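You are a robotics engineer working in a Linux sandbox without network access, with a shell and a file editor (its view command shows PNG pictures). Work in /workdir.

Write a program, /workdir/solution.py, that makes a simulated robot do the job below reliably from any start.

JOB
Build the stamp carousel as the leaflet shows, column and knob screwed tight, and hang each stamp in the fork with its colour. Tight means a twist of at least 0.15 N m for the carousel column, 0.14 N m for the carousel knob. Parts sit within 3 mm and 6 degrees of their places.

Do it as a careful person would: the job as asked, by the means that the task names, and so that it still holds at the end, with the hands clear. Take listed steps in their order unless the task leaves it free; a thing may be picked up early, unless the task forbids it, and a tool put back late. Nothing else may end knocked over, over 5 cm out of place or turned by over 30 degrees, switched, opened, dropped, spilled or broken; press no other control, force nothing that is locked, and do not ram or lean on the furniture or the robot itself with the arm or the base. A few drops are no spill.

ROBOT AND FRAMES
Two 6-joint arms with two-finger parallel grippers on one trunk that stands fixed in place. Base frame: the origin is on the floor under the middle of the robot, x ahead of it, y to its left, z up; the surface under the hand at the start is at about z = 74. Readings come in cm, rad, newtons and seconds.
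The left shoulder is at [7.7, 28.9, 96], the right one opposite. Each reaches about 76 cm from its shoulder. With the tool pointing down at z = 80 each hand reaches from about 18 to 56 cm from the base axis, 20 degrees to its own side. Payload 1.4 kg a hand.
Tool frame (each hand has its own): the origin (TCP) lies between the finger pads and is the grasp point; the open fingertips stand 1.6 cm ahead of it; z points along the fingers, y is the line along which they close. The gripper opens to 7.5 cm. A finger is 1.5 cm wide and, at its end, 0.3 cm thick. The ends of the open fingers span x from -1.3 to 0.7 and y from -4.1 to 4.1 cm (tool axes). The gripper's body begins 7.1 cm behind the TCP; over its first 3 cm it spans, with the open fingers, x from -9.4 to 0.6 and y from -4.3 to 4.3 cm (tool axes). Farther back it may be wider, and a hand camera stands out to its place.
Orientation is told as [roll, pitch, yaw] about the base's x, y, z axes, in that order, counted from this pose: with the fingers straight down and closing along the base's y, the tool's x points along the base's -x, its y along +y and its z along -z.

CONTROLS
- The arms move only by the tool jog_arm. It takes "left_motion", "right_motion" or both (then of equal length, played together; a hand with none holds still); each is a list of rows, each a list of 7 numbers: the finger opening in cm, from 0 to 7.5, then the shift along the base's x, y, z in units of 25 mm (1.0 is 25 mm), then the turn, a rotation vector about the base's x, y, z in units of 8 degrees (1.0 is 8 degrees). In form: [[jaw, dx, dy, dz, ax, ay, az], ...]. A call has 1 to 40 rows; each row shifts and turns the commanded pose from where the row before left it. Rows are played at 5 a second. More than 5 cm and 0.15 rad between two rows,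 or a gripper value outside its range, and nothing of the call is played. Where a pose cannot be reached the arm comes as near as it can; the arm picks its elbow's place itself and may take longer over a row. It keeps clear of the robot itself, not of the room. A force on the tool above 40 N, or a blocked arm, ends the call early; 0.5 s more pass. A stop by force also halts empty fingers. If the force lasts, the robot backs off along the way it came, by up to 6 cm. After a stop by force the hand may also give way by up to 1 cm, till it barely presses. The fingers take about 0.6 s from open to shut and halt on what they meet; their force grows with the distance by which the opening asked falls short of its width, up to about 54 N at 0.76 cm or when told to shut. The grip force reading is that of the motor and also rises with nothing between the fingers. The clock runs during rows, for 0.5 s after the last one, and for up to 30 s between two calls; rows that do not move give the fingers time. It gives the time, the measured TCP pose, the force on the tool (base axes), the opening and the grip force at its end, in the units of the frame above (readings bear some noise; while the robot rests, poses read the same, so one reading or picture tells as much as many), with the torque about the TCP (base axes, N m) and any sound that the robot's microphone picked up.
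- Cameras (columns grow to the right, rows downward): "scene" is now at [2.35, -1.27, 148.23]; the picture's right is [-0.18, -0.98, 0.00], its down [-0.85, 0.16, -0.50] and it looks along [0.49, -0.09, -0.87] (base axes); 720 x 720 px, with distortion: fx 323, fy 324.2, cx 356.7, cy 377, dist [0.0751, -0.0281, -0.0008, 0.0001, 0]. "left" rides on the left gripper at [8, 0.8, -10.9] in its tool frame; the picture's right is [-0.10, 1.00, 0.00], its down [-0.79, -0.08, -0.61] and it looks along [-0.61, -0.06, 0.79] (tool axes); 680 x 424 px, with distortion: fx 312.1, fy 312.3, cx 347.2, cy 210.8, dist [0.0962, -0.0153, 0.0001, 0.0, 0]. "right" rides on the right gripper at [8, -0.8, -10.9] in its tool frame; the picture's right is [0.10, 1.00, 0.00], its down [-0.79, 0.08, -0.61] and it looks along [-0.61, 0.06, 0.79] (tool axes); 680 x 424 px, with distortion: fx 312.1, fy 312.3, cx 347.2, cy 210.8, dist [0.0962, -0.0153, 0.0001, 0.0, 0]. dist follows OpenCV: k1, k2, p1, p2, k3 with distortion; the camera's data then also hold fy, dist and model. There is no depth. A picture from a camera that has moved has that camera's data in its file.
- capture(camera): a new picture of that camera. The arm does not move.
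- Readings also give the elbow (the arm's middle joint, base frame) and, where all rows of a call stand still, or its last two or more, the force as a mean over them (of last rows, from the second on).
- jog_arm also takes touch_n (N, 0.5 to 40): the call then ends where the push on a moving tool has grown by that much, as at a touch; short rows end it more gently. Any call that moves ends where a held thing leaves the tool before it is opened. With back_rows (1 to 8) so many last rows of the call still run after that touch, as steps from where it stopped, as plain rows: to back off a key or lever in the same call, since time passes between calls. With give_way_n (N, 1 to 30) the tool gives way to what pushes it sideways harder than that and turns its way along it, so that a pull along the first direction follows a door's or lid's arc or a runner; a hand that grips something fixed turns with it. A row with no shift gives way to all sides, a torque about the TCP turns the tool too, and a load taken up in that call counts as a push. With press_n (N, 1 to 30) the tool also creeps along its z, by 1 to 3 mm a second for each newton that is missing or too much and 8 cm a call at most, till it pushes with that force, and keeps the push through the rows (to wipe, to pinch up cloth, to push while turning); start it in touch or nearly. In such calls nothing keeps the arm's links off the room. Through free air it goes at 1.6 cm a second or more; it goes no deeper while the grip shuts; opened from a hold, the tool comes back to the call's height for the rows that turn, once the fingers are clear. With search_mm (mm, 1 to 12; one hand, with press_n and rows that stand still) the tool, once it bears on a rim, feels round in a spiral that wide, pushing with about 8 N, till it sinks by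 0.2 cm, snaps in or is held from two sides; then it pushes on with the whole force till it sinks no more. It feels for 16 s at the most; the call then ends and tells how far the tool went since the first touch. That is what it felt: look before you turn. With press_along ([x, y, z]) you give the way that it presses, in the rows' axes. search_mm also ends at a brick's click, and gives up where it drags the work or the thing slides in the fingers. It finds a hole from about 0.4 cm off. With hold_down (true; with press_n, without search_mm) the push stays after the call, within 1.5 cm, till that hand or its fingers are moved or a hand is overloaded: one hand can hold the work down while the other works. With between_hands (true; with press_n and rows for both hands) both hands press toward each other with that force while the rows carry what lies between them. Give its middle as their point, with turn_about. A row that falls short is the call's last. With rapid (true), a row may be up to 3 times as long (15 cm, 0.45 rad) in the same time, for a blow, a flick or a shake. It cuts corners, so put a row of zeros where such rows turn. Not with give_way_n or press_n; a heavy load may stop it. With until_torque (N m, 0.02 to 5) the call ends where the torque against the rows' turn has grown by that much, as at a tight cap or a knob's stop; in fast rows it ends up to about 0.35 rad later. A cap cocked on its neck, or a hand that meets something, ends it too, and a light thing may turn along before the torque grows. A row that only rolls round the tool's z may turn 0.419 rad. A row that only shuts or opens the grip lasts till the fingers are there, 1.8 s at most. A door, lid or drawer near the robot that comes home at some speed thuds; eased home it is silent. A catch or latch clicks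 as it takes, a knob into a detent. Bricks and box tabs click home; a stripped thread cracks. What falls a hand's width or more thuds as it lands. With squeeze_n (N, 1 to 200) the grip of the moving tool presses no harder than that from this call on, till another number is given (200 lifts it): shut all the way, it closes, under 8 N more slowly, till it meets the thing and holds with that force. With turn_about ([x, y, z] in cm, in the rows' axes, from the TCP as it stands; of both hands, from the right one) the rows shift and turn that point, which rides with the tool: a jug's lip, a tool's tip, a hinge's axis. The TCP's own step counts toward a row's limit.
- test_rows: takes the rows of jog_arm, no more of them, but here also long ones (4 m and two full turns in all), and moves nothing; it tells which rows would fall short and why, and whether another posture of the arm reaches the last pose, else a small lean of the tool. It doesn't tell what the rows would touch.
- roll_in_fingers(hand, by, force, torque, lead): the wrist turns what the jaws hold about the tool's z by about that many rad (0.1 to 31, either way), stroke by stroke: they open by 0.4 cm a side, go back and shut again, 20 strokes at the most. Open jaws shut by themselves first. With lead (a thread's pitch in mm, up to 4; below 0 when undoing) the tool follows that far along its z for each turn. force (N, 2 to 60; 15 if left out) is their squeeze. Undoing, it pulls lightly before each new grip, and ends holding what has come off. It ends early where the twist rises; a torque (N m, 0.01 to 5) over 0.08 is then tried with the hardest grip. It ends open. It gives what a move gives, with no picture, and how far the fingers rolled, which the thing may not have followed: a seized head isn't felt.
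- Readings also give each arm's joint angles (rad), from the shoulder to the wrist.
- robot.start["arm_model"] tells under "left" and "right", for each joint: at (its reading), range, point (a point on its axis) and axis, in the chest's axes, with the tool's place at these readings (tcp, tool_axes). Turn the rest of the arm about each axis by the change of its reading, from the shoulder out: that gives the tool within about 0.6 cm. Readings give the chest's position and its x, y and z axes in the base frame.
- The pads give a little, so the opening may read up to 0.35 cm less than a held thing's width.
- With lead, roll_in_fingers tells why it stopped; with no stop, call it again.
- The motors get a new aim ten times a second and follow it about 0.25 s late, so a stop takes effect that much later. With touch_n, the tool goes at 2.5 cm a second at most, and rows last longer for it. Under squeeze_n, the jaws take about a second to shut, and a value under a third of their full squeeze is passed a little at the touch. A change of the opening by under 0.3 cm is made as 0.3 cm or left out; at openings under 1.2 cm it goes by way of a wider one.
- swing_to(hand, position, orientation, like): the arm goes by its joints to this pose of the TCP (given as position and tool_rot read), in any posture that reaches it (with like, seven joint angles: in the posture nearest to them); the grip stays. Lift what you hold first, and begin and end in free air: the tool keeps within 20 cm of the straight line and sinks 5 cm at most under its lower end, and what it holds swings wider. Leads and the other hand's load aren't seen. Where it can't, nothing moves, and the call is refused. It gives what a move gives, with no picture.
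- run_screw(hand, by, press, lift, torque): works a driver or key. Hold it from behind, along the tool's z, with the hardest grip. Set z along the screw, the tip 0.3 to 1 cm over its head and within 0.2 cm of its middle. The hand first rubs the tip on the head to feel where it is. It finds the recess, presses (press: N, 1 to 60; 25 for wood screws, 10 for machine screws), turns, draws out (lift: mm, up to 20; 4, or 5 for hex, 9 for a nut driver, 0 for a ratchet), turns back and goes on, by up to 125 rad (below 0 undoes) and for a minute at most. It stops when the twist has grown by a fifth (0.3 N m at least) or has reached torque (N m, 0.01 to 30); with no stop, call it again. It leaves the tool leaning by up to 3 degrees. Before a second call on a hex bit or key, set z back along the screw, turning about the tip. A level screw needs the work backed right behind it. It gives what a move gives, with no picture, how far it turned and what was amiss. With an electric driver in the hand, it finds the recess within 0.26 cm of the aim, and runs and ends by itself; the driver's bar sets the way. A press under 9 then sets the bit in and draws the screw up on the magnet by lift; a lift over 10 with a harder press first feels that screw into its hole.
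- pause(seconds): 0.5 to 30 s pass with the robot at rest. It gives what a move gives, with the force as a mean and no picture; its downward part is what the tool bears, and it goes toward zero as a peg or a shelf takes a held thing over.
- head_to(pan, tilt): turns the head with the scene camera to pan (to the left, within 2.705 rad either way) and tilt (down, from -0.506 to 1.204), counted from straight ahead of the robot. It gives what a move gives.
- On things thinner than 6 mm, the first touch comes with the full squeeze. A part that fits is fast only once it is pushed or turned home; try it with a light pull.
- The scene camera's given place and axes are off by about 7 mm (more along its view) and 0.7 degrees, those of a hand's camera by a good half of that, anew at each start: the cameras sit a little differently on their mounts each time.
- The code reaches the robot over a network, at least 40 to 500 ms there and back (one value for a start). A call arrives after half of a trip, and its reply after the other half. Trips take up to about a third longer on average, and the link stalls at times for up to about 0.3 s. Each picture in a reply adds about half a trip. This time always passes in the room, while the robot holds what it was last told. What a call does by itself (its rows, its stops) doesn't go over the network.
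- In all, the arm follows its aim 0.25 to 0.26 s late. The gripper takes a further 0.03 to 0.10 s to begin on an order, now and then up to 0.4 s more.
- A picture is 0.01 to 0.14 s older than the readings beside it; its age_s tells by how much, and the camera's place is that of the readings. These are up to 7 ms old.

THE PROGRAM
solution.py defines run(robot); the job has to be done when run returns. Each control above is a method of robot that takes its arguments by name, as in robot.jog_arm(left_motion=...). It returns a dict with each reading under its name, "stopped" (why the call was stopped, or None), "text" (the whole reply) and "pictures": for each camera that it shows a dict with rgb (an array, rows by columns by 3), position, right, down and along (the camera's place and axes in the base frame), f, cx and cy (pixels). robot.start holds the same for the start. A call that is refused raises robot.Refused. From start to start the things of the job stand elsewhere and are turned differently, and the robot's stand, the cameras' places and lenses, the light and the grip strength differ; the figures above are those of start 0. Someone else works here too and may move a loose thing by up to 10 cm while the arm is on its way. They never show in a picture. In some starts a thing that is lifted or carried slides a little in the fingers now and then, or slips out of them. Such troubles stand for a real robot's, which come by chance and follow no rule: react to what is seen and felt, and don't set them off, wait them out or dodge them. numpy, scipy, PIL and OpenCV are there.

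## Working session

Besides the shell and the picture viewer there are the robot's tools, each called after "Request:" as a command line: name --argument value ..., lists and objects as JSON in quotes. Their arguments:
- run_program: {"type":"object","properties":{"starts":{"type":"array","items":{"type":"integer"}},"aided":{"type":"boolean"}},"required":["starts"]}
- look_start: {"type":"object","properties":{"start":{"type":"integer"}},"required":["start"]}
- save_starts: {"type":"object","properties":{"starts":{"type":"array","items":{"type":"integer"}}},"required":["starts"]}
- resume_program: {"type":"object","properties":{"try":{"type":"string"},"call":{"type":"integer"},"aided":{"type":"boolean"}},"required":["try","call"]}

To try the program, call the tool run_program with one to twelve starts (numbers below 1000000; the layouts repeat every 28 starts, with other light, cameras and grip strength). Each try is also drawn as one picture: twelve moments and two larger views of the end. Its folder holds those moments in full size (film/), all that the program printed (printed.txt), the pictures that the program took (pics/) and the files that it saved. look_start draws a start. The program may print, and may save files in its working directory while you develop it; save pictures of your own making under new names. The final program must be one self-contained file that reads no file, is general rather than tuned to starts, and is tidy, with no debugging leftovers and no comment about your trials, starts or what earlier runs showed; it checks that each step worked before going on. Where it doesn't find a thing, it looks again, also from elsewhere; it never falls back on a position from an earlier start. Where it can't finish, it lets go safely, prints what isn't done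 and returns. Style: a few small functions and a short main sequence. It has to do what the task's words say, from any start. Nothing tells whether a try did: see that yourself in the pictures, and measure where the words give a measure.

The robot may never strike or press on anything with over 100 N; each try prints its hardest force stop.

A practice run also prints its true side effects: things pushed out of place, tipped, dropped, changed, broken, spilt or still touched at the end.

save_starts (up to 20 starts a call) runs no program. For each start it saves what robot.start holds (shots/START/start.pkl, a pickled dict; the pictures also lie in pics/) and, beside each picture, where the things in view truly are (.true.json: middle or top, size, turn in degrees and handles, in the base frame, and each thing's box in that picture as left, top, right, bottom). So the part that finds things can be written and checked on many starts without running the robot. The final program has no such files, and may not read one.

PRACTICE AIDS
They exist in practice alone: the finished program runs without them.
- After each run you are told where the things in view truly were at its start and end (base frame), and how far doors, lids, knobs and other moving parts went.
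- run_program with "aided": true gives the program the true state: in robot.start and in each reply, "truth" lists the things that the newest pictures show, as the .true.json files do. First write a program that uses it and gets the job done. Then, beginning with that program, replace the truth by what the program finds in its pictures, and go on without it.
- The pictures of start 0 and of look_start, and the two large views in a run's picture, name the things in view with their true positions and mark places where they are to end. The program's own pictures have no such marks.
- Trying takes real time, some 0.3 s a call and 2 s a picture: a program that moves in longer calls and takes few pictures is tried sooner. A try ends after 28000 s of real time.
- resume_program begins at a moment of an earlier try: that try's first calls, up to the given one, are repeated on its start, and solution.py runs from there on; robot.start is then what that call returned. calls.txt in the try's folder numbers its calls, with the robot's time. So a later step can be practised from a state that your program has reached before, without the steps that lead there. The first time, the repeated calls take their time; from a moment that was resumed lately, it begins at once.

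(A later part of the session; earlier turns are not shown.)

```bash
cd /workdir; cat src/e_job.py
```

```text
# ---------------------------------------------------------------- picking up and setting down

LEANS = np.radians(np.arange(-135, 136, 5))
SPINS = turn(Z, circle(36))
SUMS = np.add.outer(range(36), range(36)) % 36  # which spin any two spins make together
SQUARE = np.where(np.arange(36) % 9, np.inf, 0)  # a toll that leaves only the quarter turns
SLIDE = np.array([.1, .005, .1, .003, .03, .01])  # how far a thing may slide in the fingers unnoticed
BACK = shift(z=-4.5)  # from a grasp to where the hand waits before it

# ways: the poses that the thing is to pass through, a row for each choice; tolls: what is still to be paid after
# each way with each spin of the thing; lean: how far the fingers may lean from its axis.
Goal = namedtuple("Goal", "ways tolls lean", defaults=(np.zeros(36), np.pi))
# costs: for the thing as it is and for each other spin of it.
Plan = namedtuple("Plan", "costs arm grasp goal")
REGRIP = 25  # the cost of setting a thing down and taking it anew


class HemmedIn(Setback):
    """No grasp is within reach and clear of the other things."""


def opening_for(thing):
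    return thing.kind.width + (1.2 if thing.cramped else 2.4)


def grasps(thing, lean):
    """Tool poses in the thing's frame by lean and spin, with their costs; a stamp may also be taken by its block."""
    def reaching(floor, angles):
        height = floor + 0.6 * (abs(np.cos(angles)) + abs(np.sin(angles)))
        return SPINS @ (shift(z=height) @ turn(Y, -angles) @ DOWN @ shift(.1, 0, -1))[:, None]

    leans = LEANS[abs(LEANS) <= lean]
    from_below = leans[(abs(leans) > 1.6) & ("stamp" in thing.name)]
    poses = np.vstack([reaching(thing.kind.floor, leans), reaching(.1, from_below)])
    costs = 8 * (1 + poses[..., Z, Z])
    costs[len(leans):] += SQUARE
    return poses, costs


def way_costs(around, goal, choices):
    """What each of the goal's ways costs with each grasp, the hand's retreat included."""
    poses = goal.ways[:, :, None, None] @ choices
    return 3 * around.rate(np.concatenate([poses, poses[:, -1:] @ BACK], axis=1)).mean(1)


def plan_for(arm, thing, start, goal):
    """The best grasp with which this arm can both take the thing at the start and bring it to the goal."""
    around = Surroundings(arm, opening_for(thing), .4 if thing.cramped else 1.)
    choices, costs = grasps(thing, goal.lean)
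    there = start @ choices
    taking = around.rate(np.array([there, there @ BACK, shift(z=3) @ there])).sum(0)
    taking += 20 * around.hidden(thing, apply(start, [thing.pivot]), there @ BACK)
    able = np.isfinite(taking).any(1)
    if able.any():
        tolls = np.reshape(goal.tolls, (-1, 1, 1, 36))
        costs[able] += (way_costs(around, goal, choices[able])[..., SUMS] + tolls).min((0, 3))
    costs = taking[:, SUMS] + costs[:, None]
    return Plan(costs.min((0, 2)), arm, choices.reshape(-1, 4, 4)[costs[:, 0].argmin()], goal)


def plans(bench, thing, start, goals):
    return [plan_for(arm, thing, start, goal) for arm in bench.arms for goal in goals]


def beneath(thing, pose):
    return shift(*pose[:2, 3], apply(pose, thing.shape.skin)[:, Z].min())


def settled(thing, pose):
    """Where the thing comes to rest when it is let go at this pose."""
    fall = min((tilt(rest) - tilt(pose) for rest in thing.kind.rests), key=abs)
    fallen = twist(np.r_[0, 0, 0, fall * unit(np.cross(UP, pose[:3, Z]))]) @ pose
    return beneath(thing, pose) @ inv(beneath(thing, fallen)) @ fallen


def leaning(thing, pose):
    """Ways to set the thing down with the tilt of this pose, facing every way."""
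    return SPINS[::3] @ inv(beneath(thing, pose)) @ pose


def stages(thing):
    """The ways to set the thing down between two grasps, for the last stop and for one before it."""
    if tilt(thing.pose) < TIPPING:
        return [EYE], leaning(thing, thing.pose)
    rights_itself, on_its_side = thing.shape.ball[0][Z] < 1.5, tilt(thing.kind.rests[-1])
    return (leaning(thing, turn(Y, TIPPING - .05)) if rights_itself else [EYE],
            leaning(thing, turn(Y, np.clip(tilt(thing.pose), on_its_side, on_its_side + .4))))


def stops(bench, thing, rests):
    """A goal made of the rests at some free places, nearer and farther from the arm on the thing's side."""
    arm = bench.left if thing.pose[Y, 3] > 0 else bench.right
    spots = [bench.free_spot(thing, arm.base.pose[:2, 3], distance) for distance in (31, 41, 49)]
    ways = np.array([[spot @ rest] for spot in spots for rest in rests])
    return Goal(ways, SQUARE) if len(rests) > 1 and "stamp" in thing.name else Goal(ways)


def plan_pick(bench, thing, goal):
    """A plan for the goal, or else for a stop on the table, upright or lying, from which the goal is nearer."""
    goals, options = [goal], plans(bench, thing, thing.pose, [goal])
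    for rests in stages(thing):
        if len(rests) and not thing.parent and min(plan.costs[0] for plan in options) > 15 + REGRIP * len(goals):
            stop = stops(bench, thing, rests)
            onward = [np.min([plan.costs for plan in plans(bench, thing, settled(thing, place), goals)], axis=0)
                      for place, in stop.ways]
            goals.append(stop._replace(tolls=stop.tolls + REGRIP + onward))
            options += plans(bench, thing, thing.pose, goals[-1:])
    best = min(options, key=lambda plan: plan.costs[0])
    if best.costs[0] == np.inf:
        raise HemmedIn("no hand can get at it")
    return best


def grab(bench, thing, goal):
    """Grips the thing; gives the plan that its grasp was chosen for."""
    for _ in range(5):
        plan, before = plan_pick(bench, thing, goal), thing.pose
        arm = plan.arm
        bench.park(bench.other(arm))
        arm.jaw = opening_for(thing)
        travel(arm, arm.solve(before @ plan.grasp @ BACK))
        if thing not in bench.look(arm, [thing]) and not thing.certain:
            bench.ghosts.append((thing, apply(before, [thing.pivot])))
            thing.forget()
            raise Setback("it isn't where it was")
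        if norm(untwist(inv(before) @ thing.pose) * [1, 1, 1, 5, 5, 5]) < 1.5:
            break
    else:
        raise Setback("it can't be made out from close by")
    arm.straight(thing.pose @ plan.grasp @ shift(z=-2.2), thing.pose @ plan.grasp)
    bench.look(arm)
    if norm((thing.pose @ plan.grasp - arm.tool.pose)[:3, 3]) > 2:
        arm.straight(arm.tool.pose @ BACK)
        raise Setback("it has moved")
    arm.settle(thing.pose @ plan.grasp, .18)
    take(arm, thing)
    return plan


def fits_gap(arm, thing):
    return -.45 < arm.gap - thing.kind.width < (.6 if "stamp" in thing.name else .25)


def check_hold(bench, arm, thing):
    """Sees how the thing sits in the fingers, in which it may have slid; gives all that was seen."""
    if arm.gap < SHUT:
        raise Setback("it has slipped out of the fingers")
    thing.loosen(SLIDE)
    seen = bench.look(arm)
    if thing not in seen and thing.shown > .25 or not fits_gap(arm, thing):
        drop, swing = grid(np.arange(0, 1.6 if fits_gap(arm, thing) else 6, .5), np.arange(-.75, .8, .25)).T
        bench.refind(thing, arm, shift(z=-drop) @ arm.tool.pose @ turn(Y, swing) @ thing.local, 3 * SLIDE,
                     .62 if fits_gap(arm, thing) else .3)
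    return seen


def take(arm, thing, squeeze=200):
    """Shuts the fingers, which draw the thing's axis into the plane between them."""
    arm.grip(0, squeeze)
    thing.left_at = thing.pose
    if not fits_gap(arm, thing):
        thing.record = 0.
        raise Setback("the fingers missed it")
    held = inv(arm.tool.pose) @ thing.pose
    held = shift(z=1) @ twist(np.r_[0, 0, 0, np.cross(held[:3, Z], unit(held[:3, Z] * [1, 0, 1]))]) @ shift(z=-1) @ held
    thing.put(arm.tool, arm.tool.pose @ shift(y=-held[Y, 3]) @ held, (.1, .03, .08, .01, .02, .03))


def best_way(arm, thing, goal):
    """The goal's way and spin that suit the grasp as it is."""
    around = Surroundings(arm, opening_for(thing), .15 if thing.cramped else .4)
    cost = way_costs(around, goal, SPINS[None] @ inv(thing.local))[:, 0] + goal.tolls
    if cost.min() == np.inf:
        raise Setback("it sits badly in the fingers")
    way, spin = divmod(cost.argmin(), len(SPINS))
    return goal.ways[way] @ SPINS[spin]


def release(arm, opening):
    arm.bear(0)
    arm.grip(opening)
    arm.straight(arm.tool.pose @ BACK)


def let_go(arm, thing, support, pose, spread):
    thing.put(support, pose, spread)
    release(arm, opening_for(thing))


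def set_down(bench, arm, thing, place):
    travel(arm, arm.solve(shift(z=2.5) @ place @ inv(thing.local)))
    check_hold(bench, arm, thing)
    arm.straight(*shift(z=[1, -.4]) @ place @ inv(thing.local), pace=.5)
    let_go(arm, thing, None, settled(thing, place), (.4, .4, .02, .003, .003, .1))
    thing.cramped = False
    bench.look(arm, [thing])


def fetch(bench, thing, goal):
    """Gives the arm that has lifted the thing with a grasp that suits the goal."""
    for _ in range(4):
        plan = grab(bench, thing, goal)
        plan.arm.load = thing.kind.weight
        plan.arm.straight(shift(z=3) @ plan.arm.tool.pose)
        check_hold(bench, plan.arm, thing)
        if plan.goal is goal:
            thing.cramped = False
            return plan.arm
        set_down(bench, plan.arm, thing, *best_way(plan.arm, thing, plan.goal))
    raise Setback("no grasp suits its place")


def move(bench, thing, goal):
    arm = fetch(bench, thing, goal)
    set_down(bench, arm, thing, *best_way(arm, thing, goal))


def set_foot(bench, foot):
    """Brings the foot to where both hands can work on it from above."""
    spot = bench.free_spot(foot, (33, -6), 0)
    if norm((foot.pose - spot)[:3, 3]) > 3:
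        move(bench, foot, Goal(spot[None, None]))


def make_room(bench, thing):
    """Moves the nearest loose stamp that can be taken away from the thing."""
    def distance(other):
        return norm(apply(other.pose, [other.pivot]) - apply(thing.pose, [thing.pivot]))

    for stamp in sorted(bench.stamps, key=distance):
        if stamp.shape and not stamp.parent and stamp is not thing and distance(stamp) < 14:
            with suppress(HemmedIn):
                return move(bench, stamp, Goal(bench.free_spot(stamp, thing.pose[:2, 3], 25)[None, None]))
    return None


# ---------------------------------------------------------------- putting together

NUDGE = np.array([.1, .1, 0, 0, 0, 0])  # how far the foot may have slid on the table
PLAY = (.03, .03, .15, .01, .01, .1)  # how loosely a part sits on its base
THREADS = {"column": .5, "knob": .7}  # how far over its place a screwed part takes the thread
DRAG = 0.14  # the most N m that the wrist's friction shows on a free stroke
RISE = 1.3  # how far over the wheel a stamp's head is kept on its way along the fork
SWING = (.02, .02, 0, .02, .02, .08)  # how far the wheel may have rocked and turned unnoticed


def offset(part):
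    """How far the part is from its place."""
    return (inv(part.home) @ part.pose)[:3, 3]


def entry(part):
    """How far over its place the part meets the top of its base."""
    return (STUD if part.kind.base == "foot" else COLUMN) - part.kind.place[Z, 3]


def over(part, height, x=0., y=0.):
    """The tool pose that holds the part so high over its place."""
    return part.home @ shift(x, y, height) @ upright(inv(part.home) @ part.pose) @ inv(part.local)


def watch(bench, arm):
    """Brings the idle hand's camera to where it sees the carousel from the side."""
    sides = turn(Z, -arm.sign * np.radians(np.arange(50, 115, 10)))
    poses = shift(*bench.things["foot"].pose[:2, 3], TABLE + 17) @ sides @ shift(-19) @ turn(Y, -np.radians(42)) @ DOWN
    arm.grip(WIDE)
    costs = Surroundings(arm).rate(poses)
    if costs.min() < np.inf:
        travel(arm, arm.solve(poses[costs.argmin()]))


def line_up(bench, arm, part):
    """Holds the part right over its base, as both hands' cameras see it."""
    bench.things["foot"].loosen(NUDGE)
    for attempt in range(4):
        seen = check_hold(bench, arm, part) | bench.look(bench.other(arm))
        if part.base not in seen or norm(offset(part)[:2]) > 3:
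            raise Setback(f"the {part.base.name} isn't where it was")
        if attempt and norm(offset(part)[:2]) < .12:
            break
        arm.settle(over(part, entry(part) + .6), .1)


def swivel(arm, axis, start, way, angle=4.4):
    """Turns the tool from the start about the axis, clockwise or back, by the angle or as far as the wrist goes."""
    path = arm.solve(axis @ turn(Z, -way * np.arange(0, angle, .05)) @ inv(axis) @ start)
    arm.drive(path[:max(1, np.cumprod(way * path[:, 5] < 1.9).sum())])


def stroke(arm, part, press):
    arm.load = -press
    swivel(arm, part.home, over(part, offset(part)[Z]), 1, 1.4)


def holds_fast(arm, part):
    """Tries the part in the hand with a light pull."""
    start, arm.load = arm.tool.pose, part.kind.weight
    arm.straight(shift(z=1.2) @ start, pace=.5)
    arm.bear(arm.load)
    return arm.tool.pose[Z, 3] < start[Z, 3] + .7


def takes_thread(arm, part):
    stroke(arm, part, 3)
    if holds_fast(arm, part):
        return True
    swivel(arm, part.home, arm.tool.pose, -1)
    return False


def goes_down(arm, part, height, radius):
    """Lowers the part along the axis; with a radius, it feels round for the way with a light push."""
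    arm.straight(over(part, height - .4), pace=.3)
    if radius:
        ring = np.arange(0, 8 * np.pi, .4)
        x, y = radius * np.sin(ring / 8) * [np.cos(ring), np.sin(ring)]
        arm.drive(arm.solve(over(part, offset(part)[Z] - .35, x, y)), .3)
        arm.straight(over(part, height - .4), pace=.3)
    return offset(part)[Z] < height + .3


def sink(arm, part, height):
    if not any(goes_down(arm, part, height, radius) and (part.name not in THREADS or takes_thread(arm, part))
               for radius in (0, .45, .7, .9)):
        raise Setback("it doesn't go on")


def bring(bench, part):
    """Gives the arm that holds the part, lined up over its base or still on it from an earlier attempt."""
    goal = Goal((part.home @ shift(z=[entry(part) + 2, 0]))[None], lean=0 if part.name in THREADS else np.pi)
    if part.parent:
        arm = grab(bench, part, goal).arm
        watch(bench, bench.other(arm))
        return arm
    arm = fetch(bench, part, goal)
    waiting = best_way(arm, part, goal)[0]
    travel(arm, arm.solve(waiting @ inv(part.local)))
    if part.name in THREADS:
        swivel(arm, waiting, arm.tool.pose, -1)
    watch(bench, bench.other(arm))
    line_up(bench, arm, part)
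    return arm


def leave_in_place(bench, arm, part):
    let_go(arm, part, part.base, over(part, 0) @ part.local, PLAY)
    bench.things["foot"].loosen(NUDGE)
    if part not in bench.look(bench.other(arm)) | bench.look(arm) or norm(offset(part)) > .25:
        raise Setback("it isn't in its place")


def slip_on(bench, part):
    """Lowers the part past the column's thread and the step below it, and on to its place."""
    arm = bring(bench, part)
    for height in (entry(part) - .7, entry(part) - (COLUMN - SPINDLE) - .7, 0):
        if not height or offset(part)[Z] > height > 0:
            sink(arm, part, height)
    leave_in_place(bench, arm, part)


def grip_anew(bench, arm, part, depth, squeeze):
    """Lets go of the part on its thread, turns the wrist back and grips it again."""
    start = over(part, offset(part)[Z])
    arm.bear(0)
    arm.grip(opening_for(part))
    part.put(part.base, start @ part.local, PLAY)
    swivel(arm, part.home, start, -1)
    bench.things["foot"].loosen(NUDGE)
    bench.look(arm)
    bench.look(bench.other(arm))
    hand = inv(part.pose) @ arm.tool.pose
    arm.settle(part.pose @ shift(*depth * UP - hand[:3, 3]) @ hand, .2)
    take(arm, part, squeeze)


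def screw_on(bench, part):
    """Turns the part down stroke by stroke, till the fingers slip on it, which they do before the thread takes harm."""
    started = part.parent
    arm = bring(bench, part)
    if not started:
        sink(arm, part, THREADS[part.name])
    depth, squeeze, resistance = inv(part.local)[Z, 3], 23, 0
    arm.grip(0, squeeze)
    for _ in range(45):
        stroke(arm, part, 5)
        if arm.gap < SHUT:
            raise Setback("it has slipped out of the fingers")
        if arm.torque > DRAG:
            squeeze, resistance = squeeze + 4, resistance + arm.torque - .1
        if resistance > .22:
            return leave_in_place(bench, arm, part)
        if arm.q[5] > 1.6 or arm.torque > DRAG:
            grip_anew(bench, arm, part, depth, squeeze)
    raise Setback("it doesn't get tight")


def mount_column(bench, column):
    """Screws the column on, after bringing back the foot if that has been moved."""
    if not column.parent:
        set_foot(bench, column.base)
    screw_on(bench, column)


def fork_for(stamp, radius, rise):
    return stamp.home @ shift(np.subtract(radius, FORK), 0, rise)


def hangs_well(stamp, share=.9):
    """Whether the stamp is in its fork with its label outward, within this share of 3 mm and 6 degrees."""
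    middle = shift(z=3.2)
    miss = untwist(inv(stamp.home @ SPINS[9 * stamp.signs.argmax()] @ middle) @ stamp.pose @ middle)
    return bool(stamp.shape) and max(norm(miss[:3] / [.3, .3, 1]), abs(miss[3 + Z]) / np.radians(6)) < share


def levelled(part, height):
    """The pose that a part comes to on its base, so high over its place, when the fingers no longer tilt it."""
    x, y, _ = apply(inv(part.home) @ part.pose, [part.kind.floor * UP])[0]
    return over(part, height, x, y) @ part.local


def in_fork(stamp):
    return norm((levelled(stamp, offset(stamp)[Z]) - stamp.home)[:3, 3] * [1, 1, .3]) < 1.1


def check_fork(bench, arm, stamp):
    """Sees the held stamp and the wheel, with the head's camera and the other hand's if its own doesn't show both."""
    wheel, idle = stamp.base, bench.other(arm)
    wheel.loosen(SWING)
    if wheel not in check_hold(bench, arm, stamp) and wheel not in bench.look(None):
        watch(bench, idle)
        if wheel not in bench.look(idle):
            raise Setback("the wheel isn't as it was")


def label_views(arm, stamp, poses):
    """A cost for each tool pose, which is the lower the more of the stamp's likely sides its camera sees."""
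    around = Surroundings(arm, WIDE)
    return around.rate(poses) - 60 * sum(odds * plainness((inv(side) @ poses @ arm.camera.local)[:, :3, 3])
                                         * ~around.hidden(stamp, side[:3, 3], poses)
                                         for odds, side in zip(stamp.label_odds, stamp.pose @ SIDES))


def find_label(bench, stamp):
    """Looks at the stamp from other sides till it is clear which one bears the label."""
    poses = (shift(*apply(stamp.pose, [UP])[0]) @ SPINS[::2] @ turn(Y, LEANS[12:-12:3, None]) @ DOWN
             @ shift(z=[[[-9]], [[-20]], [[-33]]])).reshape(-1, 4, 4)
    tried = np.zeros((2, len(poses)))
    for _ in range(3):
        if stamp.label_odds.max() > .95:
            break
        costs = tried + [label_views(arm, stamp, poses) for arm in bench.arms]
        side, view = divmod(costs.argmin(), len(poses))
        if costs.min() > 0:
            break
        tried[side, view], arm = np.inf, bench.arms[side]
        bench.park(bench.other(arm))
        arm.jaw = WIDE
        travel(arm, arm.solve(poses[view]))
        bench.look(arm)


def slide_in(bench, arm, stamp, spin):
    """Slides the stamp's neck into its fork and lowers its head on to the prongs; tells whether it got there."""
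    def held_at(radius, rise):
        return fork_for(stamp, radius, rise) @ spin @ inv(stamp.local)

    travel(arm, arm.solve(held_at(MOUTH + 2.3, RISE)))
    check_fork(bench, arm, stamp)
    arm.straight(held_at(MOUTH + 1.2, RISE))
    arm.settle(held_at(MOUTH + 1.2, RISE), .2)
    arm.straight(held_at(FORK, RISE), pace=.5)
    check_fork(bench, arm, stamp)
    for _ in range(3):
        if not in_fork(stamp) or hangs_well(stamp, .6):
            break
        arm.settle(held_at(FORK, .5), .12)
        arm.straight(held_at(FORK, -.15), pace=.3)
        check_fork(bench, arm, stamp)
    return in_fork(stamp)


def slide_out(arm, stamp):
    """Lifts the stamp off the prongs and draws it out of its fork."""
    lifted = shift(z=RISE - offset(stamp)[Z]) @ arm.tool.pose
    arm.straight(lifted, shift(*stamp.home[:3, X] * (MOUTH + 2.3 - FORK - offset(stamp)[X])) @ lifted, pace=.4)


def hang(bench, stamp):
    """Hangs the stamp with its label outward; one that hangs amiss is taken out first."""
    def goal():
        return Goal(fork_for(stamp, [MOUTH + 2.3, FORK], [RISE, .8])[None],
                    SQUARE + 100 * (stamp.label_odds.max() - stamp.label_odds).repeat(9))

    find_label(bench, stamp)
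    if hangs_well(stamp):
        return
    arm = grab(bench, stamp, goal()).arm if stamp.parent else fetch(bench, stamp, goal())
    for _ in range(3):
        if norm(offset(stamp)) < 3.5:
            slide_out(arm, stamp)
            check_fork(bench, arm, stamp)
        if slide_in(bench, arm, stamp, inv(goal().ways[0, 0]) @ best_way(arm, stamp, goal())[0]):
            break
    else:
        slide_out(arm, stamp)
        raise Setback("it doesn't go into its fork")
    let_go(arm, stamp, stamp.base, levelled(stamp, 0), (.2, .2, .05, .02, .02, .1))
    stamp.base.loosen(SWING)
    seen = bench.look(arm)
    bench.park(arm)
    if stamp not in seen | bench.look(None) or not hangs_well(stamp):
        raise Setback("it isn't in its place")


# ---------------------------------------------------------------- the job

def supported(arm, thing):
    """Whether its base would keep the held thing if it were let go here."""
    if not thing.kind.base or "stamp" in thing.name:
        return thing.kind.base and in_fork(thing)
    x, y, z = offset(thing) - entry(thing) * UP
    return np.hypot(x, y) < .8 and (z < -.4 or thing.name in THREADS and z < .4 and holds_fast(arm, thing))


def put_away(bench, arm, thing):
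    """Leaves the held thing on what it has been put on, or else sets it on the table, upright if that can be done."""
    check_hold(bench, arm, thing)
    if supported(arm, thing):
        let_go(arm, thing, thing.base, levelled(thing, .3), LOOSE)
        return
    with suppress(Setback):
        bench.park(bench.other(arm))
        arm.straight(shift(z=1.5) @ arm.tool.pose)
    try:
        place, = best_way(arm, thing, stops(bench, thing, [EYE]))
    except Setback:
        place, = best_way(arm, thing, stops(bench, thing, leaning(thing, thing.pose)))
    set_down(bench, arm, thing, place)


def free_hands(bench):
    for arm, thing in bench.loads():
        if arm.gap > SHUT:
            put_away(bench, arm, thing)
        else:
            thing.forget()
    for arm in bench.arms:
        if arm.jaw == 0:
            release(arm, 5)


def take_stock(bench):
    free_hands(bench)
    for arm in bench.arms:
        bench.park(arm)
    wheel = bench.things["wheel"]
    if wheel not in bench.look(None, [thing for thing in bench.things.values() if not thing.shape]) and wheel.parent:
        bench.things["foot"].loosen(10 * NUDGE)
        if wheel not in bench.look(None):
            bench.refind(wheel, None, wheel.pose @ wheel.kind.rests, (.1, .1, .1, .02, .02, .1))


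def persist(bench, step, thing, attempts):
    """Tells whether the step has worked within so many attempts."""
    for attempt in range(attempts):
        try:
            take_stock(bench)
            if not bench.things["foot"].shape:
                bench.hunt(bench.things["foot"])
            if not thing.shape or attempt and not thing.parent:
                bench.hunt(thing)
            if thing.cramped:
                make_room(bench, thing)
            step(bench, thing)
            return True
        except (Setback, bench.robot.Refused) as setback:
            print(f"Setback with the {thing.name}: {setback}")
            thing.cramped = isinstance(setback, HemmedIn) and not thing.parent
    return False


def unhung(bench):
    """Looks at the carousel from both sides and from above; gives the stamps that don't hang in their forks."""
    unseen = {stamp for stamp in bench.stamps if stamp.parent is stamp.base}
    for arm in bench.arms if unseen else ():
        with suppress(Setback):
            take_stock(bench)
            unseen -= bench.look(None)
            watch(bench, arm)
            for stamp in bench.stamps:
                stamp.loosen((.1, .1, .02, .01, .01, .05))
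            unseen -= bench.look(arm)
    for stamp in unseen:
        stamp.forget()
    return [stamp for stamp in bench.stamps if stamp.held or not hangs_well(stamp)]


def withdraw(bench):
    """Leaves both hands empty and clear of the work; what can't be put away is lowered where it is."""
    for _ in range(3):
        with suppress(Setback):
            take_stock(bench)
            return
    for arm, thing in bench.loads():
        with suppress(Setback):
            arm.straight(shift(z=TABLE - beneath(thing, thing.pose)[Z, 3]) @ arm.tool.pose, pace=.5)
        with suppress(Setback):
            release(arm, 5)


ASSEMBLY = {"foot": set_foot, "column": mount_column, "first collar": slip_on, "wheel": slip_on,
            "second collar": slip_on, "knob": screw_on}


def run(robot):
    bench = Bench(robot)
    with suppress(Setback):
        bench.survey()
    undone = list(ASSEMBLY)
    while undone and persist(bench, ASSEMBLY[undone[0]], bench.things[undone[0]], 10):
        undone.pop(0)
    stamps = unhung(bench)
    for _ in range(0 if undone else 4):
        for stamp in stamps:
            persist(bench, hang, stamp, 2)
        stamps = stamps and unhung(bench)
    withdraw(bench)
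    undone += [stamp.name for stamp in stamps]
    print("Not in place: " + ", ".join(undone) if undone else "The carousel is built and all stamps hang.")
```

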